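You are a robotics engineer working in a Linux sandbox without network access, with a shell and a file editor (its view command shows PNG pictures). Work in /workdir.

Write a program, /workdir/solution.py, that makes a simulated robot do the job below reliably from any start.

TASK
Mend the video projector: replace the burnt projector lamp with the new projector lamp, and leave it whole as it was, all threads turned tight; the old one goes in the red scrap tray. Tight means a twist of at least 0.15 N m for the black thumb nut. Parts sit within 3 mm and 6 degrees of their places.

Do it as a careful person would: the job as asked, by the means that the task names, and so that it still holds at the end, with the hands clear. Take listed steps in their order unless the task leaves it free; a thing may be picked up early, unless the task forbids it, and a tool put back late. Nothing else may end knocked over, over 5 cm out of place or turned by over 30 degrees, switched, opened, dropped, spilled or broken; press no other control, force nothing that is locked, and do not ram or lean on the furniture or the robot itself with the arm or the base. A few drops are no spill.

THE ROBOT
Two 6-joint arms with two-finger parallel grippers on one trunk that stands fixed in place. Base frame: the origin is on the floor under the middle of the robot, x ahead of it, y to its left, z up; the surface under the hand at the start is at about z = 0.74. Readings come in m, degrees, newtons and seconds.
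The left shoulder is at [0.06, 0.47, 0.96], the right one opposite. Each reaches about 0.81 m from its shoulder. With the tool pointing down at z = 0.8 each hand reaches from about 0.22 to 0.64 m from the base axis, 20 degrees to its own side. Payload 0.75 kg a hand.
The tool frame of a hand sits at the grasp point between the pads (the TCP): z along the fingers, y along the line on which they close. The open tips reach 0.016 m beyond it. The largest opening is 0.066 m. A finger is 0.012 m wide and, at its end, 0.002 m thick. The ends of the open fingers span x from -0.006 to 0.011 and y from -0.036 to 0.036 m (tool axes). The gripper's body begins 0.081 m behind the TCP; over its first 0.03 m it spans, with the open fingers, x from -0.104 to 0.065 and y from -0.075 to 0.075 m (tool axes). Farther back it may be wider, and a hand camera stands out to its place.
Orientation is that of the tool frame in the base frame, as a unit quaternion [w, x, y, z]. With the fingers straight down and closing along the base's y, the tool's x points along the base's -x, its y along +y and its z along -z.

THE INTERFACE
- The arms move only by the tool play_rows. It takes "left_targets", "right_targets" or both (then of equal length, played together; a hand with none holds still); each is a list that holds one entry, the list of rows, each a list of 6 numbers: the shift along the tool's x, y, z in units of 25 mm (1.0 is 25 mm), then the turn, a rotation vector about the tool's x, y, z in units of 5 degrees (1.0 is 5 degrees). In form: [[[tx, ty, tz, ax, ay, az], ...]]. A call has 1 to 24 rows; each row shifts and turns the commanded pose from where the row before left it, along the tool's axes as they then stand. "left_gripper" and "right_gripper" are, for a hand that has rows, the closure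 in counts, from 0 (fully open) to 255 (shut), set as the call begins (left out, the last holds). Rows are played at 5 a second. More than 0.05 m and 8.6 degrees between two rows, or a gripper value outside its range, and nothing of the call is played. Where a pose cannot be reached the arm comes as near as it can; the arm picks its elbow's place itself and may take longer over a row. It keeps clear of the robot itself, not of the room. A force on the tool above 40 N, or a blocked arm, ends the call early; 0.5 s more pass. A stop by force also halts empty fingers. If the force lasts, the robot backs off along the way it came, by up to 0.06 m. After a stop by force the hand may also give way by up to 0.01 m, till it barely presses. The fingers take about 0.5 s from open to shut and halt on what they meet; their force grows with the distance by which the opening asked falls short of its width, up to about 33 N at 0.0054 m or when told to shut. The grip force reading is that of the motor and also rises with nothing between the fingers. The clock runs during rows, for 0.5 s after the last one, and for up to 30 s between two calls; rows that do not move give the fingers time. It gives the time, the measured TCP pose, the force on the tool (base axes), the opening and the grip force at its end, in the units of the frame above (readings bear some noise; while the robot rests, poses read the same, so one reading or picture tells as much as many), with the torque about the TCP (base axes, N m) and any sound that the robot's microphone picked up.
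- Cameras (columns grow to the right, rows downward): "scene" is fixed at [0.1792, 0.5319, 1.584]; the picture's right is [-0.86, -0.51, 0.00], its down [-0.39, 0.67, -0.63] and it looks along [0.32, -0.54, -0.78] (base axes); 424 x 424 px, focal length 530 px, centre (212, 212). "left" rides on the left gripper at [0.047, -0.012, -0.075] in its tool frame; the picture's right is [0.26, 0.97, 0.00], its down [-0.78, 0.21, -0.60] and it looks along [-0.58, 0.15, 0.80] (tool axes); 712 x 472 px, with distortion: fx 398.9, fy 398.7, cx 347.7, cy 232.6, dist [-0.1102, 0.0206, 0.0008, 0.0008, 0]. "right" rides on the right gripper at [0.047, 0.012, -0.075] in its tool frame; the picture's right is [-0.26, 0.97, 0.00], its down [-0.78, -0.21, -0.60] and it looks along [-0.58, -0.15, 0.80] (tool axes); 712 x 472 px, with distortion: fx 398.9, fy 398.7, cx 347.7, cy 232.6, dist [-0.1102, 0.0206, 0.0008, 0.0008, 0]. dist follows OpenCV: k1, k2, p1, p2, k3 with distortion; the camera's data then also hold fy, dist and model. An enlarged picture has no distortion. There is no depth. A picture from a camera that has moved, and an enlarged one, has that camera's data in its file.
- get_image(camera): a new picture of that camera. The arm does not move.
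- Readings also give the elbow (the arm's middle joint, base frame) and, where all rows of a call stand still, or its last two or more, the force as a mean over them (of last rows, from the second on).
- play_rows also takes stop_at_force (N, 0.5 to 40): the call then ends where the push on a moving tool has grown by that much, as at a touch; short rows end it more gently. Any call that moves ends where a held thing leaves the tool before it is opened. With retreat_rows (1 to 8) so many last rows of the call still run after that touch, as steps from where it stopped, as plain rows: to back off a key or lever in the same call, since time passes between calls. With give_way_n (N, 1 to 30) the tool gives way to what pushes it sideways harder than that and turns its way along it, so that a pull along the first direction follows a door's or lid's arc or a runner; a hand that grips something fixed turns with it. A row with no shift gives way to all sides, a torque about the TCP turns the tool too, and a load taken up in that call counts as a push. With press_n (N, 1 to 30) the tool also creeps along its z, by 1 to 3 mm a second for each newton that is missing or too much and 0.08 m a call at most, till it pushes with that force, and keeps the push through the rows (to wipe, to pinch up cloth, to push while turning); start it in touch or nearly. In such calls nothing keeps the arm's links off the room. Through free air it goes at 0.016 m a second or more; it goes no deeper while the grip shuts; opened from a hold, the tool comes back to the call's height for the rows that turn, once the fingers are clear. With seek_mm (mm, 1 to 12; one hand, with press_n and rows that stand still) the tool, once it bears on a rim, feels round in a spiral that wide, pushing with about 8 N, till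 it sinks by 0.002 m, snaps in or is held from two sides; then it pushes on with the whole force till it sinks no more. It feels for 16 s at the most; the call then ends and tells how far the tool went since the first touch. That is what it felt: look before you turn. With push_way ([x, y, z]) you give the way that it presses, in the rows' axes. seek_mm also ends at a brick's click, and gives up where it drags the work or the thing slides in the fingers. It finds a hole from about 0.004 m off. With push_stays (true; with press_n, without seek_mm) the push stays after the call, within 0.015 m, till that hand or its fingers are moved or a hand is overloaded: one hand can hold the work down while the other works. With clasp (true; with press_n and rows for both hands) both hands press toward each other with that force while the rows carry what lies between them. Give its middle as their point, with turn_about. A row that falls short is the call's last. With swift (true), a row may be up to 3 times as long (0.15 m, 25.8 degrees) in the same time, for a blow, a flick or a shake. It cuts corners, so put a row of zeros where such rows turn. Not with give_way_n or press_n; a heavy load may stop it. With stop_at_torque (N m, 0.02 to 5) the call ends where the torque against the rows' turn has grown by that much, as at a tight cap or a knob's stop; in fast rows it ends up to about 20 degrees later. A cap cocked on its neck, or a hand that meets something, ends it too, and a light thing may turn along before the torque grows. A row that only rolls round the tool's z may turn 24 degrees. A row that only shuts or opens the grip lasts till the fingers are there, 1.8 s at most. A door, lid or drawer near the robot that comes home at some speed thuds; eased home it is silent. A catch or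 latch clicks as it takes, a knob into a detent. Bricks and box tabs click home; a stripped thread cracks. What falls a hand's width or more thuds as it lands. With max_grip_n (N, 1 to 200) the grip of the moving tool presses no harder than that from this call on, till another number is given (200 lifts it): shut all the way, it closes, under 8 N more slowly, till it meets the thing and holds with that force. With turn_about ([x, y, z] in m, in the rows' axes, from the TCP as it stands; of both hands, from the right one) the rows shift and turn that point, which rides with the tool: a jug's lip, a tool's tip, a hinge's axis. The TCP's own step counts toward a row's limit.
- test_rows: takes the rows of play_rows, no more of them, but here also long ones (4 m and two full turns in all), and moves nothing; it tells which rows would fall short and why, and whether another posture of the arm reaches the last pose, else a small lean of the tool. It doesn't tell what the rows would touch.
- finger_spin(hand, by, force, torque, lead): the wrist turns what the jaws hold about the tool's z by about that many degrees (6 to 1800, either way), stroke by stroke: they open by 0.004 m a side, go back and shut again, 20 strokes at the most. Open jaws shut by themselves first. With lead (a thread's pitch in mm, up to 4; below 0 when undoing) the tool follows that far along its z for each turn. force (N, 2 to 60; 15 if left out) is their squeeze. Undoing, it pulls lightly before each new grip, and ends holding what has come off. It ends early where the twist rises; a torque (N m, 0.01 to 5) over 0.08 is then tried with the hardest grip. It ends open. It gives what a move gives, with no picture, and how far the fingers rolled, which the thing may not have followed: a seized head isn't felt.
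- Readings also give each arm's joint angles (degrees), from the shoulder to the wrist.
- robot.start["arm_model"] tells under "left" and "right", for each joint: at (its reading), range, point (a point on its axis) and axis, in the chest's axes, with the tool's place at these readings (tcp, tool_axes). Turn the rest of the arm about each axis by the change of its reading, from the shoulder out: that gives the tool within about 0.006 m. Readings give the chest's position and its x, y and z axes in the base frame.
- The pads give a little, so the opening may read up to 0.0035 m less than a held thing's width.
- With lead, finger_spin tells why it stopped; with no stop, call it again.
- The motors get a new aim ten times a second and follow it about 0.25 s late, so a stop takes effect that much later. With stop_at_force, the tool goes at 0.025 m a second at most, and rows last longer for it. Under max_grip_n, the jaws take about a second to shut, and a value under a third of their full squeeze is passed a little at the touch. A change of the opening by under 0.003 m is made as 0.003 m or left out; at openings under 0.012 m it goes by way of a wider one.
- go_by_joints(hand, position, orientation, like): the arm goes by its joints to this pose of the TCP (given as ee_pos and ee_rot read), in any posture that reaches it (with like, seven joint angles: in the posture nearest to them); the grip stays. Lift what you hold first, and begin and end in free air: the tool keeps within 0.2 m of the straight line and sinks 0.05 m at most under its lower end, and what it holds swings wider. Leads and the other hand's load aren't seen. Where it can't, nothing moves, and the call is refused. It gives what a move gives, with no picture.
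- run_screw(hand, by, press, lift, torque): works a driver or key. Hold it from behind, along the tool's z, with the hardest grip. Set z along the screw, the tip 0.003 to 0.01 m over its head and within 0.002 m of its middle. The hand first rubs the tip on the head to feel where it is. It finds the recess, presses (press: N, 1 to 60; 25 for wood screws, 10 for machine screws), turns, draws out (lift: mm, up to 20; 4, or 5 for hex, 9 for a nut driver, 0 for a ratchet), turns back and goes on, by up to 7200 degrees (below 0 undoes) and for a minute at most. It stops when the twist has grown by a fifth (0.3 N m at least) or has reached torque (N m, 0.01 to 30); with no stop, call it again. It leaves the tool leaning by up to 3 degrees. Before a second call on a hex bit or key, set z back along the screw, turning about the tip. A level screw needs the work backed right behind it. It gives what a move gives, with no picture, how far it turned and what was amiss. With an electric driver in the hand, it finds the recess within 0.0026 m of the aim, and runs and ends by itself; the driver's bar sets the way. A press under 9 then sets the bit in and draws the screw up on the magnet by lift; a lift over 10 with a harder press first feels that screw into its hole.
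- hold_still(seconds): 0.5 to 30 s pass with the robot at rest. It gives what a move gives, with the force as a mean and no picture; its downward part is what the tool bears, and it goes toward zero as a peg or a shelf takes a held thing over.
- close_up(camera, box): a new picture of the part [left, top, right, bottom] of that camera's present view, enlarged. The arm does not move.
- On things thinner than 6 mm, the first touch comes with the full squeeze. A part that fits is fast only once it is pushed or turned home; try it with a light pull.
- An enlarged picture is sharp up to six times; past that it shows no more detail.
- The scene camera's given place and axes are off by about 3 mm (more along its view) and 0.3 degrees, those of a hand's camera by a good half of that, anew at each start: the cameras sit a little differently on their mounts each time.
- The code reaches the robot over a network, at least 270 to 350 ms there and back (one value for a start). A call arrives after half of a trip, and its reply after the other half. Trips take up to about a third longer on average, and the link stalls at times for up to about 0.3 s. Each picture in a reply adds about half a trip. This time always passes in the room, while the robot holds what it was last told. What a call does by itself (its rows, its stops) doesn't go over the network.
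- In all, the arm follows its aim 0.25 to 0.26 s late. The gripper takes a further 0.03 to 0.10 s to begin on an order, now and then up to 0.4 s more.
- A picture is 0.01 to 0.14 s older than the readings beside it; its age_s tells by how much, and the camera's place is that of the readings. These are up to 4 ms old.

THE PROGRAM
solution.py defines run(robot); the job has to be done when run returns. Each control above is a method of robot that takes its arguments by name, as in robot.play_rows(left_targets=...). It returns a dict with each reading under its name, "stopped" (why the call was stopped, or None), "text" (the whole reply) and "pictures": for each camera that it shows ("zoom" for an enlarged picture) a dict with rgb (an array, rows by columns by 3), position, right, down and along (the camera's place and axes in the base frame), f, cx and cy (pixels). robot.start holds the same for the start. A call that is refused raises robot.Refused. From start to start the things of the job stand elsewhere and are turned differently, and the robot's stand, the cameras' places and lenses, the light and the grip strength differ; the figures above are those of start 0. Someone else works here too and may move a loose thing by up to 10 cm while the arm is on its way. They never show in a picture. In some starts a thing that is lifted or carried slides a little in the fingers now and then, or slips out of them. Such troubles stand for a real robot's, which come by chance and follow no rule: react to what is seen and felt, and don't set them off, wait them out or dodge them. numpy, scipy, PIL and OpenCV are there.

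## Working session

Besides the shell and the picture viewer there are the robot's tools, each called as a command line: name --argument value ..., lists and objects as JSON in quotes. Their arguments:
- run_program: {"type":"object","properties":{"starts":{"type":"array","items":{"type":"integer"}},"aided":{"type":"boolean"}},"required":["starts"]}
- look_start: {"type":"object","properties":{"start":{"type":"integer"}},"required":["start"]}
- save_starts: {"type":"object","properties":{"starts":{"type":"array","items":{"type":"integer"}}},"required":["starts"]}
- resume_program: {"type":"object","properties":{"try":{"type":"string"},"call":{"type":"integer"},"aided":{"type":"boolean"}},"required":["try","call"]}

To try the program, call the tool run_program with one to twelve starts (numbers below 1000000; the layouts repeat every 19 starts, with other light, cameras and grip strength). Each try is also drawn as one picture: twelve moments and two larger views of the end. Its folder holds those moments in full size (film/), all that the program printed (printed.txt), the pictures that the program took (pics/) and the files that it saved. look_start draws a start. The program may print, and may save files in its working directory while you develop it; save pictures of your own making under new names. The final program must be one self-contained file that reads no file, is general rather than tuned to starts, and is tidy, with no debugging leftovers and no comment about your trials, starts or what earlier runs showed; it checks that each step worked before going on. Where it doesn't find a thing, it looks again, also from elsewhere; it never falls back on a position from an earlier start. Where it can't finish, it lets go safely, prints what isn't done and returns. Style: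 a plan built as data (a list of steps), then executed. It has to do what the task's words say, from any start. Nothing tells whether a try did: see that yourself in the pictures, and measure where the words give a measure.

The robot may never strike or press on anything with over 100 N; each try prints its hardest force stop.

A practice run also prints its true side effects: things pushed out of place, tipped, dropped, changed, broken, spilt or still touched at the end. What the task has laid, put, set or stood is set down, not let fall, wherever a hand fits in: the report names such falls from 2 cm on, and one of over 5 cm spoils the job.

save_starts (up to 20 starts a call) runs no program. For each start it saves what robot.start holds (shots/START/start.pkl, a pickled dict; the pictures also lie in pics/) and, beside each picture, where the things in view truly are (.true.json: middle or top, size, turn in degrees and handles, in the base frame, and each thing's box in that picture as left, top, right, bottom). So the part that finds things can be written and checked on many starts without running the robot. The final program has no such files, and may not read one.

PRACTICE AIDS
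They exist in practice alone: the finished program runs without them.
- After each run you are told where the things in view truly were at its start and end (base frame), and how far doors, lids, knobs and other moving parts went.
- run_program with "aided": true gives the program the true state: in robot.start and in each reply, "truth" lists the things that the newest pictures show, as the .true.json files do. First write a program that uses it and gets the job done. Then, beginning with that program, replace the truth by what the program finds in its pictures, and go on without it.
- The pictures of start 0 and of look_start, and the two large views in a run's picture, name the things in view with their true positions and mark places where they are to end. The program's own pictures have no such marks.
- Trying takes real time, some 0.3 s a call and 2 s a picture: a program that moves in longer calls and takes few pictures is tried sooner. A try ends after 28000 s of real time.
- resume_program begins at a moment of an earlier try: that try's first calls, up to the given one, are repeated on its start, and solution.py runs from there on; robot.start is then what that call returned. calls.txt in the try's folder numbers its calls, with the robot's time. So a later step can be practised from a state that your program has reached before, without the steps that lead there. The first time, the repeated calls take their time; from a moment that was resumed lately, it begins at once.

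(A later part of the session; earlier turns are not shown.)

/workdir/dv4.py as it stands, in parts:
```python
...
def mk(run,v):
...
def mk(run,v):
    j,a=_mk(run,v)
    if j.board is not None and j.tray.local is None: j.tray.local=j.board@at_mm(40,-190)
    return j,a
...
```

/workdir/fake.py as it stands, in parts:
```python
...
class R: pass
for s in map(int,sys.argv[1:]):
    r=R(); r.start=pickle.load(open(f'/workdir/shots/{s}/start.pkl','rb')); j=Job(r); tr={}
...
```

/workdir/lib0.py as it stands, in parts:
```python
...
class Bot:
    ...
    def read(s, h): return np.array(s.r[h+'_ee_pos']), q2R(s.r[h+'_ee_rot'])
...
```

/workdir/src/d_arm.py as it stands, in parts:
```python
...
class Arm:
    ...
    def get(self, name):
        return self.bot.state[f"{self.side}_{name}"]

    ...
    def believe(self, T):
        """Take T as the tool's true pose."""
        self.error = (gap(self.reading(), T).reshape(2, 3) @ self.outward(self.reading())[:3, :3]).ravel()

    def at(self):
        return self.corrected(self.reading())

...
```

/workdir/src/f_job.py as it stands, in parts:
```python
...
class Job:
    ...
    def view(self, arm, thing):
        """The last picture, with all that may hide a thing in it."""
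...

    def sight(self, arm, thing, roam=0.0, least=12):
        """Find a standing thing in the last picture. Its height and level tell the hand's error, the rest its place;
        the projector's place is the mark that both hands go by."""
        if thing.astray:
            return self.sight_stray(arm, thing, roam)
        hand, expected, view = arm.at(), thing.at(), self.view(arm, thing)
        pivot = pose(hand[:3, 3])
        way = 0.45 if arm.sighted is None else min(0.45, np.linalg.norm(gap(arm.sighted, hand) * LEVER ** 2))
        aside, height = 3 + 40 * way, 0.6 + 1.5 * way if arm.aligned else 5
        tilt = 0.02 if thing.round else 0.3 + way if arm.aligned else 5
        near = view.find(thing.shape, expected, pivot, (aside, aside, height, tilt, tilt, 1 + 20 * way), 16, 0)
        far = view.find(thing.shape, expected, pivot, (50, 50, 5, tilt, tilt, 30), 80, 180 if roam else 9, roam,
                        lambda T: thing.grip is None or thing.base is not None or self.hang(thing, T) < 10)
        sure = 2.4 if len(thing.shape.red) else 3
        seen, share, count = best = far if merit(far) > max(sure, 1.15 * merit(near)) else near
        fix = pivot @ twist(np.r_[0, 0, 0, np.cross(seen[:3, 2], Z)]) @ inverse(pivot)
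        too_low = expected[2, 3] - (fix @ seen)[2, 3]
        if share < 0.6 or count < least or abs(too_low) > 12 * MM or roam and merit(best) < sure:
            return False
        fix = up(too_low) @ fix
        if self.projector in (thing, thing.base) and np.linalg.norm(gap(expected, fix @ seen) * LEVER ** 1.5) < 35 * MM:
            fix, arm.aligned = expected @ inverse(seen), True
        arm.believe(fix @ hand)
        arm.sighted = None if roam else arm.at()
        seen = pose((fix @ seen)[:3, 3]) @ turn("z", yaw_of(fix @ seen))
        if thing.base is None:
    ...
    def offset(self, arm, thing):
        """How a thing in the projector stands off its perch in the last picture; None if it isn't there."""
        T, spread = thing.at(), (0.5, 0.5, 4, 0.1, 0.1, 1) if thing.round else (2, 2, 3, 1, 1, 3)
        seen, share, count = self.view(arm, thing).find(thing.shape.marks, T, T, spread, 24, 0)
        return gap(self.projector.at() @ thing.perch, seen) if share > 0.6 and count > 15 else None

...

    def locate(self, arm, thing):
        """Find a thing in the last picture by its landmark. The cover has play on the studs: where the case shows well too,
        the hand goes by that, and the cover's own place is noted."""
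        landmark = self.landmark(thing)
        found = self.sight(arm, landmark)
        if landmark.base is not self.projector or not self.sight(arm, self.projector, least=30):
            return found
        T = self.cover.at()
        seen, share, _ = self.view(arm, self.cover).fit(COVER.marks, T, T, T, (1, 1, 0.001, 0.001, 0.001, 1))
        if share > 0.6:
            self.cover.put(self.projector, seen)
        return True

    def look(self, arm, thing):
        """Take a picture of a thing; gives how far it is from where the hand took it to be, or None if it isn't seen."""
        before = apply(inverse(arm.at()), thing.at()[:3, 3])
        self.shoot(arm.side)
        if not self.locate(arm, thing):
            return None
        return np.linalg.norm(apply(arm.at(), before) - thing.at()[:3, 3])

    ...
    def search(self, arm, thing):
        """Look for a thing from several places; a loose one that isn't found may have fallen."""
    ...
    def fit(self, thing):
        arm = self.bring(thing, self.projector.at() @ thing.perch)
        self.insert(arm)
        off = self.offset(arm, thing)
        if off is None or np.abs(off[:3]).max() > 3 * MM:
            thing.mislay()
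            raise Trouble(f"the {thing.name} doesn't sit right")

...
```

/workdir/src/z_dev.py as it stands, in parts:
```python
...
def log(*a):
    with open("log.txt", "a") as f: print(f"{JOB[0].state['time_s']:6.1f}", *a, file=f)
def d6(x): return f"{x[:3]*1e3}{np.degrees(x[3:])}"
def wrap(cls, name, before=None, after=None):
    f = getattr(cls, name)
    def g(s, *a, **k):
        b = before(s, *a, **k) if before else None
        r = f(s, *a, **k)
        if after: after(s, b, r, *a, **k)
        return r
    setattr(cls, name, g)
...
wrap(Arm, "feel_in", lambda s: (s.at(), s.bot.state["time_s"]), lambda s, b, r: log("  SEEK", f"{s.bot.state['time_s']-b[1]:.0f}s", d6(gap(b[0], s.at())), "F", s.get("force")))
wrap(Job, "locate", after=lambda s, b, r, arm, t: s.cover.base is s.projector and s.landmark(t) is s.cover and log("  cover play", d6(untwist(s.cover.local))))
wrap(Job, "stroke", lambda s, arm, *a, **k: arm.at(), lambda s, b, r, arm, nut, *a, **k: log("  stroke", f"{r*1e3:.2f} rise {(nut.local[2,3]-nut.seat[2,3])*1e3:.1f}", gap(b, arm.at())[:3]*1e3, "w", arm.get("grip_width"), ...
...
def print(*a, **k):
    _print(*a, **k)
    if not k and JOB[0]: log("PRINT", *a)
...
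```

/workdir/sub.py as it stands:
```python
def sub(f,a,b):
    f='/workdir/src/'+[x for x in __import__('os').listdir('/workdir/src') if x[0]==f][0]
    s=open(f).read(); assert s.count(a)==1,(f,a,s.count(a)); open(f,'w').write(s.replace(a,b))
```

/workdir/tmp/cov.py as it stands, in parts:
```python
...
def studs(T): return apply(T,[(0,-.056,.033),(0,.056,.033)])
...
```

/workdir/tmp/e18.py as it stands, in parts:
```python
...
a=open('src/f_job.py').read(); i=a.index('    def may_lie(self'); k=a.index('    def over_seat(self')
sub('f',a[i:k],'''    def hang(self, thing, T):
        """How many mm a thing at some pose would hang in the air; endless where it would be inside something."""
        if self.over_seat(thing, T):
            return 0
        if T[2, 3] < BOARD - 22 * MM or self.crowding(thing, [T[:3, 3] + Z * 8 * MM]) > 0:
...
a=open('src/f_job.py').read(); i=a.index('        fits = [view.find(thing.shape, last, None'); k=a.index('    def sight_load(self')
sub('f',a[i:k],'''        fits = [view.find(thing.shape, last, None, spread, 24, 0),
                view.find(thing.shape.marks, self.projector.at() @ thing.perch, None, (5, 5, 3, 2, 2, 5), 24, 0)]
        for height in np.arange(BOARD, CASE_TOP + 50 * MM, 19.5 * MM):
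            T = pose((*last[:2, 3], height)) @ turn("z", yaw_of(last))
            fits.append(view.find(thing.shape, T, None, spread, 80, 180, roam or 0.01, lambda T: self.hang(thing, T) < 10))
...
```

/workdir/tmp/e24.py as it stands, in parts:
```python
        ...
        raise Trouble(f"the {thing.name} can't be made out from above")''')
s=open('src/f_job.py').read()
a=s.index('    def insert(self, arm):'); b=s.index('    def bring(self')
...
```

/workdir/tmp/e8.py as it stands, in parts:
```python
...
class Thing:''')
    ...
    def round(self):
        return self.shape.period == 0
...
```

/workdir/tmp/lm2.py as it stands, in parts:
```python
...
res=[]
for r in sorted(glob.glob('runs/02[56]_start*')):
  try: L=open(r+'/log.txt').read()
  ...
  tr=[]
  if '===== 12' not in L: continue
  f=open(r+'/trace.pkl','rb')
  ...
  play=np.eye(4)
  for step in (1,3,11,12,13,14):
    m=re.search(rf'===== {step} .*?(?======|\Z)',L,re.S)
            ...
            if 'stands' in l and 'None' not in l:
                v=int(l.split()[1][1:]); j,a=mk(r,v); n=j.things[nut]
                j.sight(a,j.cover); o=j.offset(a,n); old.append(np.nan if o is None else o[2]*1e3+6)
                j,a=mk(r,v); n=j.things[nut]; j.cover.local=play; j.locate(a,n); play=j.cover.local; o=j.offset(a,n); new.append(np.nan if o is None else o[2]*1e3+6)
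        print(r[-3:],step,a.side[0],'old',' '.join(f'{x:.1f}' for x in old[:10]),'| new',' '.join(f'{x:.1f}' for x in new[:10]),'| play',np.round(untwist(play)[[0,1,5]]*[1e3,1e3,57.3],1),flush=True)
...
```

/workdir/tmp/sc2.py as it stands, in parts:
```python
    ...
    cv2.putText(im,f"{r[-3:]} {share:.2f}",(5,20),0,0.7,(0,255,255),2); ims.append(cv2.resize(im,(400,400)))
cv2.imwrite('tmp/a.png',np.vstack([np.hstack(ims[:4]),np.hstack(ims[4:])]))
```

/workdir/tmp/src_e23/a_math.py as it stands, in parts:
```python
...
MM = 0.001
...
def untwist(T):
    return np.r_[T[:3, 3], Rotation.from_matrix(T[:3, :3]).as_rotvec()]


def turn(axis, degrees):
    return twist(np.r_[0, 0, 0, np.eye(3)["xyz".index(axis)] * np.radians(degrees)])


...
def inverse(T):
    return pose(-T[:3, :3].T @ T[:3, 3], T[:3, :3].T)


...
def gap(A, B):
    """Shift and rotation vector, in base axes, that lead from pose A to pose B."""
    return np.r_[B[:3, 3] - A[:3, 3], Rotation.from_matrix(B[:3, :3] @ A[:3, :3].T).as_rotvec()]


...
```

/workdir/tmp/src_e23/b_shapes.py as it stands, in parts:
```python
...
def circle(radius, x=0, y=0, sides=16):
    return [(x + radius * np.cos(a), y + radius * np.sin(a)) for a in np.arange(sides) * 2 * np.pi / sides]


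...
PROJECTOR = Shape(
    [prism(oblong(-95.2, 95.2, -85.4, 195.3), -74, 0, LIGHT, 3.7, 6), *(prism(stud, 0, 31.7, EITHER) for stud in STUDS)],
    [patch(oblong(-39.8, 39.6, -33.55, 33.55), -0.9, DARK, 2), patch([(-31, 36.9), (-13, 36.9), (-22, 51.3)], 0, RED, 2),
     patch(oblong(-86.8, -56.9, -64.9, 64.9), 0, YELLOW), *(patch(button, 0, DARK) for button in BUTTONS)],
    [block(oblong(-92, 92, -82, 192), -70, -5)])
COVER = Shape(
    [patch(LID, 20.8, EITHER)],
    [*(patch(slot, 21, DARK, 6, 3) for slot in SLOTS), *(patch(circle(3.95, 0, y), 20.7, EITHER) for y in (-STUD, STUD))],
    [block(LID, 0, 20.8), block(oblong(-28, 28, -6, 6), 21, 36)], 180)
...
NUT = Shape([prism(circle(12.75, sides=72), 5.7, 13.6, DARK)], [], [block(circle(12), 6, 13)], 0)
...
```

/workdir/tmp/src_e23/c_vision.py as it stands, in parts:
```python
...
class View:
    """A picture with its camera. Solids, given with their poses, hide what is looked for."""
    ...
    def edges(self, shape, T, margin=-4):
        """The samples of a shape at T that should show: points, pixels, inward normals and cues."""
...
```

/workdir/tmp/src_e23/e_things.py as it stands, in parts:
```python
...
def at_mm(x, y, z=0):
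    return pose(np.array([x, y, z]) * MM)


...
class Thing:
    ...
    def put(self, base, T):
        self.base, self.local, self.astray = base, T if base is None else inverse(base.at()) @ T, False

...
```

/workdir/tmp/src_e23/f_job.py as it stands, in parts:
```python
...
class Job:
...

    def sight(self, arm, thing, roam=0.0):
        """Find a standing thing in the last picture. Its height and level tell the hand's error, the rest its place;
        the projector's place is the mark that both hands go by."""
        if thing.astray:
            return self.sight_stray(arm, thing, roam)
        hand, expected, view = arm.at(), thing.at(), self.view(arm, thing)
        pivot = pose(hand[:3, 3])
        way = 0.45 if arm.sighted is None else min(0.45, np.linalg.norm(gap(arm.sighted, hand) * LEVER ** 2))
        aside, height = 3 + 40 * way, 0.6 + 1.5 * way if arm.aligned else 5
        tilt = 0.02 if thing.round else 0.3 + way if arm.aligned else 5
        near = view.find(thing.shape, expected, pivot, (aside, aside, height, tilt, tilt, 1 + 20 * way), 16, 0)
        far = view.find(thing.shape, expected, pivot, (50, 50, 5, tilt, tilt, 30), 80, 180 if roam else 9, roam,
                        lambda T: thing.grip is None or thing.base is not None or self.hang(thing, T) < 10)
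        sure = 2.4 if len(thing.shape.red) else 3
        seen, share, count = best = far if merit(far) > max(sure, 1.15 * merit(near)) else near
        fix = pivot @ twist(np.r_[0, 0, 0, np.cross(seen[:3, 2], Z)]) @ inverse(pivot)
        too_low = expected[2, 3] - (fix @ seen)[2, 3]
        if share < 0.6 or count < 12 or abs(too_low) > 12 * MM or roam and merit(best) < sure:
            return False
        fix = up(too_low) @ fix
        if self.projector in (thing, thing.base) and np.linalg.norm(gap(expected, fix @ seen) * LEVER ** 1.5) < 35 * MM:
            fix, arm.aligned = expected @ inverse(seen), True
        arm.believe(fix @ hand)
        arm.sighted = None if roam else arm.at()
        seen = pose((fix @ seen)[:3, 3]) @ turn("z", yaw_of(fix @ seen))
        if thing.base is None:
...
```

```bash
cd /workdir; grep nan tmp/lm2.txt; grep -E "^(318|315|322) " tmp/lm2.txt; cat > tmp/lm3.py <<'EOF'
exec(open('dv4.py').read())
import re
r='runs/025_start307'; L=open(r+'/log.txt').read()
ls=re.search(r'===== 3 .*?(?======|\Z)',L,re.S).group(0).split('\n')
of=View.find
def ff(s,*x,**k):
    f=of(s,*x,**k); print(f'   {f[1]:.2f}/{f[2]}',end=''); return f
View.find=ff
for l in ls:
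    if 'stands' in l:
        v=int(l.split()[1][1:]); j,a=mk(r,v); n=j.things['left nut']; print(v,end='')
        j.sight(a,j.cover); e=a.error.copy(); ok=j.sight(a,j.projector,least=30); print(ok,(a.error-e)*([1e3]*3+[57.3]*3),end=''); o=j.offset(a,n); print(o is not None and o[:3]*1e3)
EOF
python3 tmp/lm3.py
```

```text
301 3 r old -0.4 0.7 1.1 2.5 3.6 4.4 5.2 5.4 | new -0.6 0.4 1.0 2.2 3.7 nan nan nan | play [-0.10 -0.20 -0.00]
307 1 r old -0.1 0.7 1.5 2.4 3.4 4.3 5.1 5.5 | new -0.4 0.6 1.4 2.2 3.2 4.2 nan 5.3 | play [ 0.40 -0.20  0.00]
307 3 r old -0.3 0.6 1.5 2.5 3.1 4.4 5.1 5.9 | new -0.5 0.3 1.4 2.3 nan nan 4.9 nan | play [0.10 0.10 0.00]
310 12 r old 5.6 4.8 3.9 2.9 2.1 1.2 0.4 | new 5.6 4.5 3.6 2.7 1.8 nan 0.1 | play [-0.10 -1.20  0.50]
311 3 r old -0.0 0.6 1.8 2.9 3.5 4.5 5.1 6.1 | new -0.5 0.3 1.6 nan 3.6 4.7 4.8 6.0 | play [-0.00 -0.30 -0.00]
319 1 r old -0.3 0.5 1.4 2.3 3.0 4.2 5.0 5.6 | new -0.5 -0.5 1.2 nan nan 3.4 4.2 4.9 | play [-0.60 -1.30  0.20]
320 1 r old -0.4 0.6 1.3 2.3 3.2 4.1 4.9 5.7 | new -0.6 0.3 1.1 2.0 3.0 nan 4.8 5.5 | play [ 0.40 -0.20  0.00]
320 3 r old -0.4 0.4 1.6 2.5 3.8 4.3 5.3 5.6 | new -0.6 0.3 nan 2.6 3.6 4.0 5.4 5.4 | play [ 0.00 -0.30 -0.10]
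315 1 r old -0.5 0.0 0.7 1.9 2.9 3.7 4.8 5.5 5.3 | new -0.6 0.1 0.8 2.0 2.6 3.6 4.7 5.4 5.1 | play [0.30 0.00 0.00]
315 3 l old -0.5 0.3 1.3 2.1 3.0 3.8 5.0 5.2 | new -0.5 0.3 1.2 2.1 3.0 3.8 4.9 5.2 | play [ 0.10 -0.10 -0.00]
315 11 r    residual True [ 0.00 -1.00  0.70]
315 12 r old 5.9 5.0 4.1 3.3 2.4 1.5 0.8 | new 5.4 4.8 3.6 3.0 2.0 1.2 0.3 | play [ 0.80 -0.90  0.30]
315 13 l    residual True [ 0.30  0.60 -0.80]
315 14 l old 6.1 4.8 4.0 3.3 2.3 | new 4.9 3.9 3.2 2.6 1.3 | play [ 0.50 -1.40  0.10]
322 1 r old -0.4 0.5 1.4 2.2 3.2 4.1 5.0 5.5 | new -0.6 0.3 1.1 2.1 3.0 4.0 4.9 5.4 | play [ 0.40 -0.20  0.00]
322 3 r old -0.6 -0.1 0.8 1.6 2.7 3.8 4.8 5.5 5.0 | new -0.5 -0.1 0.8 1.9 2.5 3.3 4.3 4.9 4.6 | play [ 0.90 -1.10 -0.00]
322 11 r    residual True [ 0.10 -0.50  0.30]
322 12 r old 5.2 4.4 3.6 2.9 2.0 1.1 0.3 | new 5.3 4.5 3.6 2.8 2.0 0.9 0.1 | play [ 0.10 -1.10  0.20]
   0.97/112   0.94/10921   0.91/133   0.91/133   1.00/71   1.00/71True [-0.07 -0.16 -0.24  0.01 -0.10 -0.13]   0.86/67[ 0.14  0.13 -6.48]
   0.97/112   0.94/10922   0.91/140   0.92/141   1.00/75   0.79/78True [ 0.00 -0.10 -0.20  0.05 -0.09 -0.10]   0.88/69[ 0.18  0.20 -5.64]
   0.97/112   0.94/10923   0.92/140   0.92/141   1.00/74   1.00/73True [-0.22 -0.14 -0.25  0.04 -0.07 -0.12]   0.92/72[ 0.05  0.14 -4.51]
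   0.97/112   0.94/10924   0.91/141   0.92/142   1.00/75   1.00/75True [ 0.02 -0.16 -0.20  0.07 -0.12 -0.15]   0.85/66[ 0.30  0.20 -3.75]
   0.97/112   0.94/10925   0.89/143   0.89/143   1.00/75   1.00/75True [-0.08 -0.17 -0.18  0.02 -0.09 -0.12]   0.85/66[ 0.12  0.03 -3.03]
   0.97/112   0.94/10926   0.92/144   0.92/144   0.72/65   0.80/79True [ 1.49  1.60 -0.20  0.04 -0.11 -0.13]   0.49/38False
   0.97/112   0.94/10927   0.89/141   0.89/141   1.00/76   0.83/74True [-0.14 -0.16 -0.21  0.03 -0.07 -0.12]   0.92/72[ 0.11  0.15 -1.03]
   0.97/112   0.94/10928   0.91/144   0.92/146   1.00/76   1.00/76True [-0.15 -0.15 -0.21  0.04 -0.08 -0.14]   0.91/71[-0.15  0.07 -0.28]
```

```bash
cd /workdir; cat > tmp/e25.py <<'EOF'
from sub import sub
sub('f', '''    def sight(self, arm, thing, roam=0.0, least=12):''', '''    def sight(self, arm, thing, roam=0.0):''')
sub('f', '''share < 0.6 or count < least or''', '''share < 0.6 or count < 12 or''')
s=open('src/f_job.py').read()
a=s.index('    def locate(self'); b=s.index('    def look(self')
s=s[:a]+'''    def locate(self, arm, thing):
        """Find a thing in the last picture by its landmark."""
        landmark = self.landmark(thing)
        found = self.sight(arm, landmark)
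        return landmark.base is self.projector and self.allow_for_play(arm) or found

    def allow_for_play(self, arm):
        """The cover has play on the studs. Where the case shows well beside it, go by the case and note the cover's place."""
        case, cover, hand = self.projector.at(), self.cover.at(), arm.at()
        seen, share, count = self.view(arm, self.projector).fit(PROJECTOR, case, case, hand, (1, 1, 0.6, 0.3, 0.3, 0.5))
        if share < 0.75 or count < 30:
            return False
        arm.believe(case @ inverse(seen) @ hand)
        seen, share, _ = self.view(arm, self.cover).fit(COVER.marks, cover, cover, cover, (1, 1, 0.001, 0.001, 0.001, 1))
        if share > 0.6:
            self.cover.put(self.projector, seen)
        return True

'''+s[b:]
open('src/f_job.py','w').write(s)
sub('z', '''wrap(Job, "locate", after=lambda s, b, r, arm, t: s.cover.base is s.projector and s.landmark(t) is s.cover and log("  cover play", d6(untwist(s.cover.local))))''',
 '''wrap(Job, "allow_for_play", lambda s, arm: arm.at(), lambda s, b, r, arm: log("  play", r, d6(gap(b, arm.at())), "cover", untwist(s.cover.local)[[0, 1, 5]] * [1e3, 1e3, 57.3]))''')
EOF
PYTHONPATH=. python3 tmp/e25.py
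sed -i "s/j.sight(a,j.cover); o=j.offset(a,n); old.append(np.nan if o is None else o\[2\]\*1e3+6)/pass/; s/glob.glob('runs\/02\[56\]_start\*'))/glob.glob('runs\/02[56]_start*'))[int(sys.argv[1])::2]/; s/v=int(l.split()\[1\]\[1:\]); j,a=mk(r,v); n=j.things\[nut\]$/v=int(l.split()[1][1:])/; s/if '===== 12' not in L/if '===== 4' not in L/" tmp/lm2.py
export OMP_NUM_THREADS=1; (python3 tmp/lm2.py 0 > tmp/lm2a.txt & python3 tmp/lm2.py 1 > tmp/lm2b.txt; wait); cat tmp/lm2a.txt tmp/lm2b.txt | sort > tmp/lm2.txt; grep -v old tmp/lm2.txt; grep -c nan tmp/lm2.txt;  grep -E "nan|^(318|322|319|307)" tmp/lm2.txt | grep old
```

```text
300 11 r    residual True [-0.10 -0.10 -1.20]
300 13 l    residual True [-0.00 -0.20 -0.20]
301 11 r    residual True [ 0.30 -0.40  0.20]
301 13 r    residual True [ 0.10 -0.70  0.40]
302 11 r    residual True [-0.00 -0.50 -0.40]
302 13 l    residual True [ 0.30  0.50 -0.10]
303 11 r    residual True [ 0.30 -0.60 -0.50]
303 13 r    residual True [-0.90 -0.70  0.70]
304 11 r    residual True [ 0.30 -0.40 -0.30]
304 13 l    residual True [ 0.10 -0.00  1.80]
305 11 r    residual True [-0.20 -0.20 -0.40]
305 13 l    residual True [-0.10  0.50 -0.10]
306 11 r    residual True [-0.20 -0.10  0.10]
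306 13 l    residual True [-0.20  0.50  0.10]
307 11 r    residual True [ 0.40 -0.10  0.20]
307 13 r    residual True [ 0.20 -0.30  0.20]
308 11 r    residual True [ 0.10 -0.70 -0.40]
308 13 l    residual True [0.50 0.80 0.00]
309 11 l    residual True [-3.10  2.40  2.80]
309 13 l    residual True [-0.10  1.00 -1.40]
310 11 r    residual True [ 0.40 -0.30 -0.20]
310 13 r    residual True [ 0.30 -0.50 -0.10]
311 11 r    residual True [ 0.60 -0.20  0.00]
311 13 r    residual True [-0.00 -0.70  0.10]
315 11 r    residual True [ 0.00 -0.90  0.80]
315 13 l    residual True [ 0.30  0.60 -0.80]
316 11 r    residual True [-0.10 -0.70 -0.20]
316 13 l    residual True [-0.10 -0.20 -1.00]
319 11 r    residual True [ 0.20 -0.30 -0.60]
319 13 l    residual True [-0.00 -0.20  0.50]
320 11 r    residual True [-0.90 -0.40 -0.40]
320 13 r    residual True [ 0.70 -0.50 -0.70]
322 11 r    residual True [ 0.10 -0.40  0.40]
328 11 l    residual True [-0.90  0.80  0.30]
328 13 l    residual True [ 0.10  0.40 -0.80]
[ 0.07 -0.19 -0.17] [0.35 0.40 0.63] 0.52442468042732
[-0.16  0.02  0.08] [0.81 0.78 0.86] 0.6248615490129728
2
306 14 l old  | new 5.2 3.9 2.9 2.0 0.8 0.0 -0.7 nan | play [ 2.90 -0.40  0.00]
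307 1 r old  | new -0.3 0.6 1.4 2.2 3.1 4.1 4.9 5.3 | play [ 0.40 -0.20  0.00]
307 12 r old  | new 5.6 4.5 3.7 2.7 2.1 1.1 0.2 | play [0.80 0.70 0.30]
307 14 r old  | new 5.4 4.4 3.5 2.7 1.9 1.3 0.1 | play [0.60 1.00 0.40]
307 3 r old  | new -0.5 0.2 1.3 2.2 2.8 4.1 4.9 5.7 | play [0.00 0.20 0.00]
316 14 l old  | new 5.0 4.0 3.1 2.5 1.6 0.7 nan | play [-0.60 -1.30  0.10]
318 1 r old  | new -0.7 0.2 1.4 2.0 2.9 3.9 4.8 5.1 | play [ 0.40 -0.10  0.00]
318 3 l old  | new -0.9 -0.2 0.7 1.8 2.7 3.4 4.5 4.8 4.7 4.2 | play [-0.20 -0.70  0.20]
319 1 r old  | new -0.4 0.3 1.2 2.0 2.9 3.9 4.8 5.4 | play [ 0.50 -0.10 -0.00]
319 12 r old  | new 5.5 4.7 3.8 2.9 1.9 1.1 0.3 | play [ 0.50  0.80 -1.00]
319 14 l old  | new 5.0 4.0 2.9 2.2 1.5 0.7 -0.4 | play [ 1.70  1.80 -0.80]
319 3 l old  | new -0.6 0.2 1.0 2.1 3.0 3.6 4.6 5.3 | play [ 0.00 -0.10 -0.10]
322 1 r old  | new -0.5 0.3 1.2 2.1 3.0 4.0 4.9 5.4 | play [ 0.40 -0.20  0.10]
322 12 r old  | new 5.4 4.5 3.6 2.7 1.9 1.0 0.1 | play [ 0.10 -1.10  0.20]
322 3 r old  | new -0.7 -0.2 0.6 1.6 2.5 3.2 4.2 5.0 4.8 | play [ 0.80 -1.00 -0.00]
```

```bash
cd /workdir; cat > tmp/lm3.py <<'EOF'
exec(open('dv4.py').read())
import re
of=View.fit
for r in ('runs/025_start306','runs/026_start316'):
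  L=open(r+'/log.txt').read()
  ls=re.search(r'===== 14 .*?(?======|\Z)',L,re.S).group(0).split('\n')
  play=np.eye(4)
  for l in ls:
    if 'stands' in l:
        v=int(l.split()[1][1:]); j,a=mk(r,v); n=j.things['left nut']; print(v,end=''); j.cover.local=play
        ok=j.sight(a,j.cover); e=a.at()
        def ff(s,*x,**k):
            f=of(s,*x,**k); print(f'   {f[1]:.2f}/{f[2]}',end=''); return f
        View.fit=ff
        ok2=j.allow_for_play(a); View.fit=of; play=j.cover.local
        print(ok,ok2,gap(e,a.at())*([1e3]*3+[57.3]*3),untwist(play)[[0,1,5]]*[1e3,1e3,57.3],end=''); o=j.offset(a,n); print(o is not None and o[:3]*1e3)
  im=j.picture['rgb'][:,:,::-1].copy(); vw=j.view(a,j.projector)
  for u in vw.edges(PROJECTOR,j.projector.at())[1]: cv2.circle(im,(int(u[0]*16),int(u[1]*16)),14,(0,0,255),-1,cv2.LINE_AA,4)
  for u in j.view(a,n).edges(NUT,n.at())[1]: cv2.circle(im,(int(u[0]*16),int(u[1]*16)),14,(0,255,0),-1,cv2.LINE_AA,4)
  cv2.imwrite(f'tmp/b{r[-3:]}.png',im)
cv2.imwrite('tmp/a.png',np.hstack([cv2.imread(f'tmp/b{n}.png') for n in (306,316)]))
EOF
python3 tmp/lm3.py
```

```text
96   1.00/79   1.00/102True True [-0.60  0.57 -0.48  0.07  0.09  0.22] [-0.30  0.64  0.14][ 0.15 -0.06 -1.12]
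97   1.00/70   1.00/95True True [-0.64  0.00 -0.20 -0.17  0.07 -0.15] [-0.34  0.54  0.11][-0.02 -0.14 -2.23]
98   1.00/65   1.00/89True True [-0.33 -0.07 -0.31 -0.23 -0.02 -0.13] [-0.52  0.32  0.02][-0.20 -0.33 -3.17]
99   1.00/70   0.97/85True True [-0.42 -0.00 -0.12 -0.22  0.03 -0.21] [-0.73  0.18 -0.07][-0.41 -0.52 -4.00]
100   1.00/73   0.96/92True True [-0.85  0.00 -0.17 -0.23  0.13 -0.08] [-0.69  0.02 -0.04][-0.43 -0.65 -5.17]
101   1.00/70   0.95/93True True [-0.55  0.10 -0.64 -0.25  0.03 -0.01] [-0.83 -0.06 -0.04][-0.58 -0.68 -5.94]
102   1.00/68   0.98/93True True [-0.53  0.32 -0.43 -0.11  0.08  0.05] [-0.81  0.19  0.02][-0.44 -0.52 -6.51]
103   1.00/66   1.00/97True True [-0.36  0.37 -0.66 -0.10  0.01  0.13] [-0.76  0.50  0.07][-0.41 -0.29 -7.02]
95   1.00/76   1.00/94True True [ 0.03 -0.57 -0.20 -0.25 -0.08 -0.04] [ 0.20 -0.77 -0.02][ 0.10  0.01 -0.79]
96   1.00/73   1.00/91True True [ 0.07 -0.17 -0.27 -0.13 -0.09  0.00] [ 0.43 -1.03 -0.02][ 0.30 -0.16 -1.95]
97   1.00/73   1.00/94True True [-0.15  0.03 -0.35 -0.09 -0.03  0.02] [ 0.46 -1.09 -0.03][ 0.38 -0.24 -2.83]
98   1.00/66   1.00/92True True [-0.30  0.15 -0.22  0.01  0.03  0.08] [ 0.31 -0.95  0.02][ 0.24 -0.21 -3.47]
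99   1.00/75   1.00/102True True [-0.05  0.00 -0.22 -0.02 -0.03 -0.01] [ 0.39 -0.97  0.03][ 0.29 -0.14 -4.45]
100   1.00/64   1.00/88True True [-0.12  0.07 -0.19 -0.03 -0.00 -0.00] [ 0.32 -0.93  0.01][ 0.23 -0.15 -5.33]
101   1.00/64   1.00/93True True [-0.04  0.03 -0.30 -0.05 -0.05  0.00] [ 0.46 -0.94  0.00][ 0.36 -0.14 -6.33]
```

View /workdir/tmp/a.png

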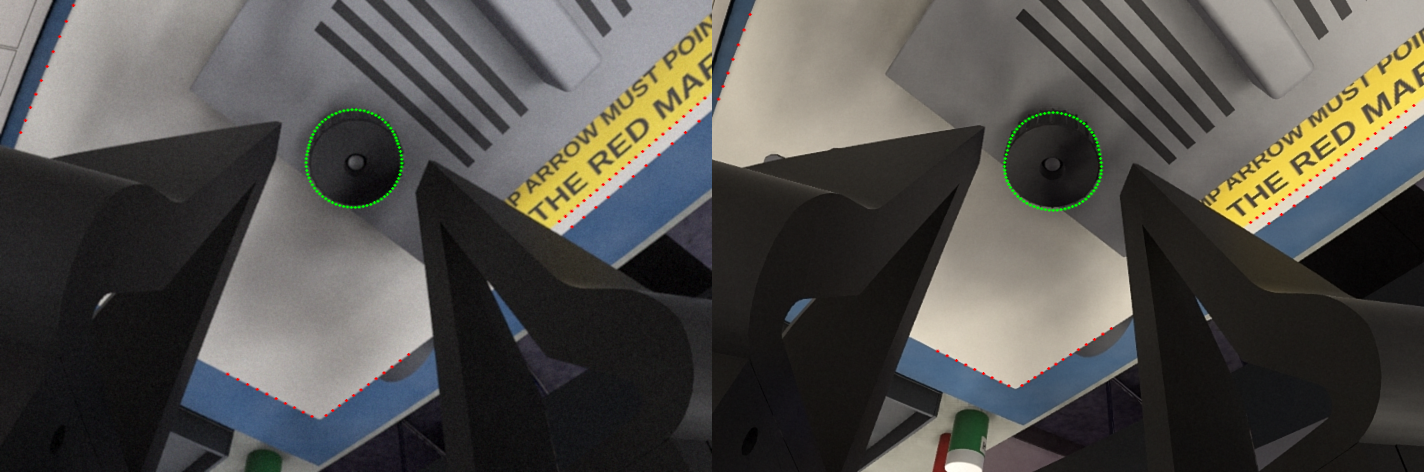

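```bash
cd /workdir; grep -E "^(306|316) 1" tmp/lm2.txt; cat > tmp/lm3.py <<'EOF'
exec(open('dv4.py').read())
import re
of=View.fit; ofi=View.find
for r,p0 in (('runs/025_start306',(-0.1,0.5,0.1)),('runs/026_start316',(0,-1.0,0))):
  L=open(r+'/log.txt').read()
  play=at_mm(*p0[:2])@turn('z',p0[2])
  ls=re.search(r'===== 13 .*?(?======|\Z)',L,re.S).group(0).split('\n')
  k=max(i for i,l in enumerate(ls) if '  sink' in l)
  vs=[int(l.split()[1][1:]) for l in ls[:k] if ' sight ' in l and 'cover' in l][-2:]
  ls=re.search(r'===== 14 .*?(?======|\Z)',L,re.S).group(0).split('\n')
  vs+=[int(l.split()[1][1:]) for l in ls if 'stands' in l]
  for v in vs:
        j,a=mk(r,v); n=j.things['left nut']; print(v,end=''); j.cover.local=play; e=a.at()
        def fi(s,*x,**k):
            f=ofi(s,*x,**k); print(f'  [{f[1]:.2f}/{f[2]}]',end=''); return f
        View.find=fi
        ok=j.sight(a,j.cover); print(gap(e,a.at())[:3]*1e3,end=''); e=a.at()
        def ff(s,*x,**k):
            f=of(s,*x,**k); print(f'   {f[1]:.2f}/{f[2]}',end=''); return f
        View.fit=ff
        ok2=j.allow_for_play(a); View.fit=of; play=j.cover.local
        print(ok,ok2,gap(e,a.at())[:3]*1e3,untwist(play)[[0,1,5]]*[1e3,1e3,57.3],end=''); o=None if a.load else j.offset(a,n); print(o is not None and o[:3]*1e3); View.find=ofi
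EOF
python3 tmp/lm3.py
```

```text
306 1 r old  | new -0.5 0.2 1.3 1.8 2.9 3.9 4.7 5.5 | play [ 0.50 -0.10 -0.00]
306 11 r    residual True [-0.20 -0.10  0.10]
306 12 r old  | new 5.7 4.6 3.7 2.8 1.9 1.0 0.1 | play [-0.10  0.50  0.10]
306 13 l    residual True [-0.20  0.50  0.10]
306 14 l old  | new 5.2 3.9 2.9 2.0 0.8 0.0 -0.7 nan | play [ 2.90 -0.40  0.00]
316 1 r old  | new -0.8 0.0 1.1 1.7 2.7 3.5 4.4 5.5 5.6 | play [ 0.50 -0.10  0.00]
316 11 r    residual True [-0.10 -0.70 -0.20]
316 12 r old  | new 5.6 4.6 3.7 2.9 1.9 1.1 0.2 | play [ 0.40 -1.10 -0.00]
316 13 l    residual True [-0.10 -0.20 -1.00]
316 14 l old  | new 5.0 4.0 3.1 2.5 1.6 0.7 nan | play [-0.60 -1.30  0.10]
92  [0.75/100]  [0.75/100][ 0.04 -0.49  0.19]   0.85/140   0.94/62True True [-0.37  0.14  0.19] [-0.33  0.74  0.16]False
93  [0.83/97]  [0.86/103][-0.44  0.91 -0.16]   0.89/124   0.93/54True True [-0.16 -0.11  0.07] [-0.30  0.80  0.21]False
96  [0.79/128]  [0.78/126][-0.83  0.96  0.03]   1.00/79   1.00/102True True [-0.25  0.20 -0.40] [-0.35  1.00  0.20]  [0.96/75][ 0.13  0.24 -0.75]
97  [0.77/117]  [0.76/116][ 0.14  0.56 -0.20]   1.00/70   1.00/95True True [-0.58 -0.19 -0.17] [-0.36  0.69  0.14]  [0.99/77][-0.01 -0.02 -2.10]
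98  [0.90/129]  [0.90/130][-0.58  0.13  0.03]   1.00/66   1.00/89True True [-0.29 -0.16 -0.27] [-0.52  0.38  0.03]  [0.96/75][-0.21 -0.30 -3.13]
99  [0.85/121]  [0.80/113][-0.90  0.73  0.08]   1.00/69   0.97/85True True [-0.53 -0.03 -0.19] [-0.71  0.22 -0.05]  [1.00/78][-0.38 -0.48 -3.97]
100  [0.72/114]  [0.71/112][ 0.05 -0.21 -0.43]   1.00/73   0.95/91True True [-0.85 -0.01 -0.15] [-0.69  0.04 -0.03]  [0.95/74][-0.44 -0.63 -5.19]
101  [0.89/141]  [0.88/140][-0.98 -0.25  0.07]   1.00/70   0.95/93True True [-0.55  0.08 -0.64] [-0.83 -0.06 -0.05]  [0.97/76][-0.56 -0.71 -5.87]
102  [0.87/131]  [0.87/132][-0.63  0.26  0.53]   1.00/68   0.99/94True True [-0.54  0.30 -0.43] [-0.80  0.18  0.02]  [0.95/74][-0.44 -0.53 -6.50]
103  [0.91/138]  [0.91/138][-0.73 -0.29  0.37]   1.00/66   1.00/97True True [-0.38  0.36 -0.68] [-0.77  0.47  0.07]  [0.99/77][-0.40 -0.34 -6.99]
91  [0.77/103]  [0.77/103][ 2.70  2.86 -0.04]   0.83/128   0.93/62True True [-0.17  0.13 -0.13] [ 0.11 -0.81  0.02]False
92  [0.77/89]  [0.79/91][-0.67 -0.77 -0.69]   0.85/118   0.89/49True True [ 0.04  0.02 -0.22] [ 0.12 -0.67  0.02]False
95  [0.96/145]  [0.97/145][ 0.11 -1.15  0.33]   1.00/76   1.00/94True True [-0.02 -0.20 -0.21] [ 0.21 -1.03 -0.04]  [0.97/76][ 0.09 -0.21 -0.96]
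96  [0.97/141]  [0.97/141][ 1.05 -0.96  0.24]   1.00/73   1.00/91True True [ 0.03 -0.06 -0.29] [ 0.42 -1.18 -0.04]  [0.96/75][ 0.27 -0.28 -2.02]
97  [0.93/140]  [0.93/140][ 0.22 -1.21 -0.10]   1.00/73   1.00/94True True [-0.16  0.10 -0.36] [ 0.47 -1.16 -0.04]  [0.97/76][ 0.36 -0.30 -2.85]
98  [0.96/140]  [0.96/140][-0.18 -1.02  0.03]   1.00/66   1.00/92True True [-0.31  0.18 -0.23] [ 0.32 -0.99  0.01]  [0.96/75][ 0.24 -0.23 -3.50]
99  [0.95/153]  [0.96/154][ 0.65 -0.69  0.08]   1.00/74   1.00/102True True [-0.07  0.05 -0.21] [ 0.37 -0.96  0.02]  [0.96/75][ 0.31 -0.14 -4.40]
100  [0.93/129]  [0.93/129][ 0.08 -0.90  0.11]   1.00/64   1.00/88True True [-0.12  0.08 -0.19] [ 0.31 -0.91  0.01]  [0.99/77][ 0.24 -0.14 -5.31]
101  [0.97/142]  [0.97/142][ 0.73 -1.24 -0.15]   1.00/64   1.00/93True True [-0.03  0.03 -0.29] [ 0.47 -0.92  0.00]  [0.96/75][ 0.37 -0.11 -6.33]
```

```bash
cd /workdir; python3 - <<'EOF'
s=open('tmp/lm2.py').read()
s=s.replace("sorted(glob.glob('runs/02[56]_start*'))[int(sys.argv[1])::2]","sys.argv[1:]").replace("(1,3,11,12,13,14)","(11,12,13,14)")
s=s.replace("res=[]\n","""res=[]
of=View.fit; V=[0]
def ff(s,shape,*x,**k):
    f=of(s,shape,*x,**k)
    if V[0]: print({id(COVER):'C',id(PROJECTOR):'P',id(COVER.marks):'m'}.get(id(shape),'n'),f'{f[1]:.2f}/{f[2]}',np.round(gap(x[1],f[0])[:3]*1e3,1),end=' ')
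    return f
View.fit=ff
""").replace("j.cover.local=play; j.locate(a,n);","j.cover.local=play; V[0]=step==14 and len(new)>5; j.locate(a,n); V[0] and print('\\n');")
open('tmp/lm4.py','w').write(s)
EOF
export OMP_NUM_THREADS=1; (python3 tmp/lm4.py runs/025_start306 > tmp/o1.txt & python3 tmp/lm4.py runs/026_start316 > tmp/o2.txt; wait); cat tmp/o1.txt tmp/o2.txt | sed 's/0 / /g' | cut -c1-420
```

```text
306 11 r    residual True [-0.2 -0.1  0.10]
306 12 r old  | new 5.7 4.6 3.7 2.8 1.9 1. 0.1 | play [-0.1  0.5  0.10]
306 13 l    residual True [-0.2  0.5  0.10]
C 0.88/132 [ 0.7 -0.2 -0.40] C 0.87/131 [ 0.7 -0.2 -0.60] C 0.89/134 [ 0.7 -0.2 -0.50] C 0.60/94 [-0.8 -0.2  2.10] C 0.45/88 [-16.5  -0.2  -0.80] P 1.00/69 [ 0.3  0.3 -0.30] m 0.97/91 [ 0.4 -0.2 -0.00] 

n 0.92/72 [-0.5 -0.8 -0.70] n 0.92/72 [-0.5 -0.8 -0.70] n 0.92/72 [-0.5 -0.8 -0.70] n 0.97/112 [-2.2 -2.4  1.60] n 0.72/83 [ 0.4  0.2 -4.70] n 0.97/112 [-2.2 -2.4  1.60] n 0.94/109 [ 1.1  0.4 -2.10] n 0.94/109 [ 1.1  0.4 -2.10] n 0.73/85 [-0.2 -0.4  1.90] C 0.82/125 [ 1.4  0.9 -0.40] C 0.81/123 [ 1.4  0.9 -0.50] C 0.47/88 [-14.8   0.7  -0.40] C 0.53/104 [-18.9   0.7  -0.40] C 0.80/122 [ 1.4  0.9 -0.50] P 0.89/58 [ 1.

n 0.55/43 [-0.7 -0.7 -0.50] n 0.58/45 [-0.8 -0.7 -0.60] n 0.56/44 [-0.8 -0.6 -0.60] 306 14 l old  | new 5.2 3.9 2.9 2. 0.8 0. -0.7 nan | play [ 2.9 -0.4  0.00]
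[-0.19  0.19  0.10] [0.01 0.3 0.03] 0.37748923885384356
316 11 r    residual True [-0.1 -0.7 -0.20]
316 12 r old  | new 5.6 4.6 3.7 2.9 1.9 1.1 0.2 | play [ 0.4 -1.1 -0.00]
316 13 l    residual True [-0.1 -0.2 -1.00]
C 0.97/143 [-0.7  1.5  1.00] C 0.97/142 [-0.6  1.5  1.10] C 0.63/105 [-9.5  1.5  1.10] C 0.97/142 [-0.6  1.5  1.10] C 0.61/103 [-0.6  8.4  1.20] P 1.00/65 [ 0.0 -0.5  0.60] m 0.72/71 [-0.8 -0.3  0.00] 

n 0.56/44 [-0.1 -0.9 -2.10] n 0.54/42 [-0.0 -1.0 -2.00] n 0.56/44 [-0.1 -1.0 -2.00] 316 14 l old  | new 5. 4. 3.1 2.5 1.6 0.7 nan | play [-0.6 -1.3  0.10]
[-0.1 -0.42 -0.62] [0.02 0.24 0.42] 0.43114185422871454
```

```bash
cd /workdir; cat > tmp/e26.py <<'EOF'
s=open('src/f_job.py').read()
a=s.index('    def allow_for_play(self'); b=s.index('    def look(self')
s=s[:a]+'''    def allow_for_play(self, arm):
        """The cover has play on the studs. Where the case shows well beside it, go by the case and note the cover's place."""
        expected, hand = self.projector.at(), arm.at()
        case, share, count = self.view(arm, self.projector).fit(PROJECTOR, expected, expected, hand, (1, 1, 0.6, 0.3, 0.3, 0.5))
        T = case @ self.cover.local
        cover, agreement, _ = self.view(arm, self.cover).fit(COVER.marks, T, T, T, (1, 1, 0.001, 0.001, 0.001, 1))
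        if count < 30 or share < 0.75 or agreement < 0.8 or np.abs(gap(case, cover)[:2]).max() > 1.7 * MM:
            return False
        arm.believe(expected @ inverse(case) @ hand)
        self.cover.local = inverse(case) @ cover
        return True

'''+s[b:]
open('src/f_job.py','w').write(s)
EOF
python3 tmp/e26.py
export OMP_NUM_THREADS=1; (python3 tmp/lm2.py 0 > tmp/lm2a.txt & python3 tmp/lm2.py 1 > tmp/lm2b.txt; wait); cat tmp/lm2a.txt tmp/lm2b.txt | sort > tmp/lm2.txt; grep -v old tmp/lm2.txt | awk '{$4="";$5="";print}' | paste - - -; grep -c nan tmp/lm2.txt;  grep -E "nan|^(318|322|306|316)" tmp/lm2.txt | grep old
```

```text
300 11 r   [-0.10 -0.10 -1.20]	300 13 l   [-0.00 -0.20 -0.20]	301 11 r   [ 0.30 -0.40 0.20]
301 13 r   [ 0.10 -0.70 0.40]	302 11 r   [-0.00 -0.50 -0.40]	302 13 l   [ 0.30 0.50 -0.10]
303 11 r   [ 0.30 -0.60 -0.50]	303 13 r   [-0.90 -0.70 0.70]	304 11 r   [ 0.30 -0.40 -0.30]
304 13 l   [0.20 0.10 1.80]	305 11 r   [-0.20 -0.20 -0.40]	305 13 l   [-0.10 0.50 -0.10]
306 11 r   [-0.20 -0.10 0.10]	306 13 l   [-0.10 0.60 0.10]	307 11 r   [ 0.40 -0.10 0.20]
307 13 r   [ 0.20 -0.30 0.20]	308 11 r   [ 0.10 -0.70 -0.40]	308 13 l   [0.50 0.80 0.00]
309 11 l   [-3.10 2.40 2.80]	309 13 l   [ 0.20 0.50 -1.80]	310 11 r   [ 0.40 -0.30 -0.20]
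310 13 r   [ 0.30 -0.50 -0.10]	311 11 r   [ 0.60 -0.20 0.00]	311 13 r   [-0.00 -0.70 0.10]
315 11 r   [ 0.00 -0.90 0.80]	315 13 l   [ 0.30 0.60 -0.80]	316 11 r   [-0.10 -0.70 -0.20]
316 13 l   [-0.10 -0.20 -1.10]	319 11 r   [ 0.20 -0.30 -0.60]	319 13 l   [-0.00 -0.20 0.50]
320 11 r   [-0.90 -0.40 -0.40]	320 13 r   [ 0.70 -0.50 -0.70]	322 11 r   [ 0.10 -0.40 0.40]
328 11 l   [-0.90 0.80 0.30]	328 13 l   [ 0.10 0.40 -0.80]	[ 0.08 -0.18   0.42 0.62] 0.547846656978974
[-0.14 -0.00 0.06]   0.90] 0.5846452821444381		
3
300 14 l old  | new 5.1 4.3 3.1 2.5 1.7 nan nan nan | play [ 1.50  0.60 -0.40]
305 14 l old  | new 4.8 3.8 3.0 2.0 1.3 0.6 nan | play [ 1.50 -1.00  0.50]
306 1 r old  | new -0.5 0.2 1.3 1.8 2.9 3.9 4.7 5.5 | play [ 0.50 -0.10 -0.00]
306 12 r old  | new 5.7 4.6 3.7 2.8 1.9 1.0 0.1 | play [-0.10  0.50  0.10]
306 14 l old  | new 5.3 3.9 2.9 2.0 0.8 -0.3 -1.4 -1.7 | play [-0.60 -0.10 -0.20]
306 3 l old  | new -0.8 0.2 1.1 1.9 2.9 3.7 4.8 5.6 | play [ 0.10 -0.10  0.00]
308 14 l old  | new 5.3 4.7 3.6 2.8 2.1 0.8 nan | play [1.40 1.50 0.90]
316 1 r old  | new -0.8 0.0 1.1 1.7 2.7 3.5 4.4 5.5 5.6 | play [ 0.50 -0.10  0.00]
316 12 r old  | new 5.6 4.6 3.7 2.9 1.9 1.1 0.2 | play [ 0.40 -1.10 -0.00]
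316 14 l old  | new 5.1 4.0 3.1 2.5 1.6 0.9 1.9 | play [ 0.30 -1.00 -0.60]
316 3 l old  | new -0.6 0.3 1.2 2.1 3.1 4.1 4.9 5.9 | play [ 0.20 -0.00 -0.20]
318 1 r old  | new -0.7 0.2 1.4 2.0 2.9 3.9 4.8 5.1 | play [ 0.40 -0.10  0.00]
318 3 l old  | new -0.9 -0.2 0.7 1.8 2.8 3.5 4.5 4.7 5.1 5.0 | play [-0.50 -0.70  0.70]
322 1 r old  | new -0.5 0.3 1.2 2.1 3.0 4.0 4.9 5.4 | play [ 0.40 -0.20  0.10]
322 12 r old  | new 5.4 4.5 3.6 2.7 1.9 1.0 0.1 | play [ 0.10 -1.10  0.20]
322 3 r old  | new -0.7 -0.2 0.6 1.5 2.5 3.2 4.3 5.1 7.1 | play [ 0.70 -0.90  0.00]
```

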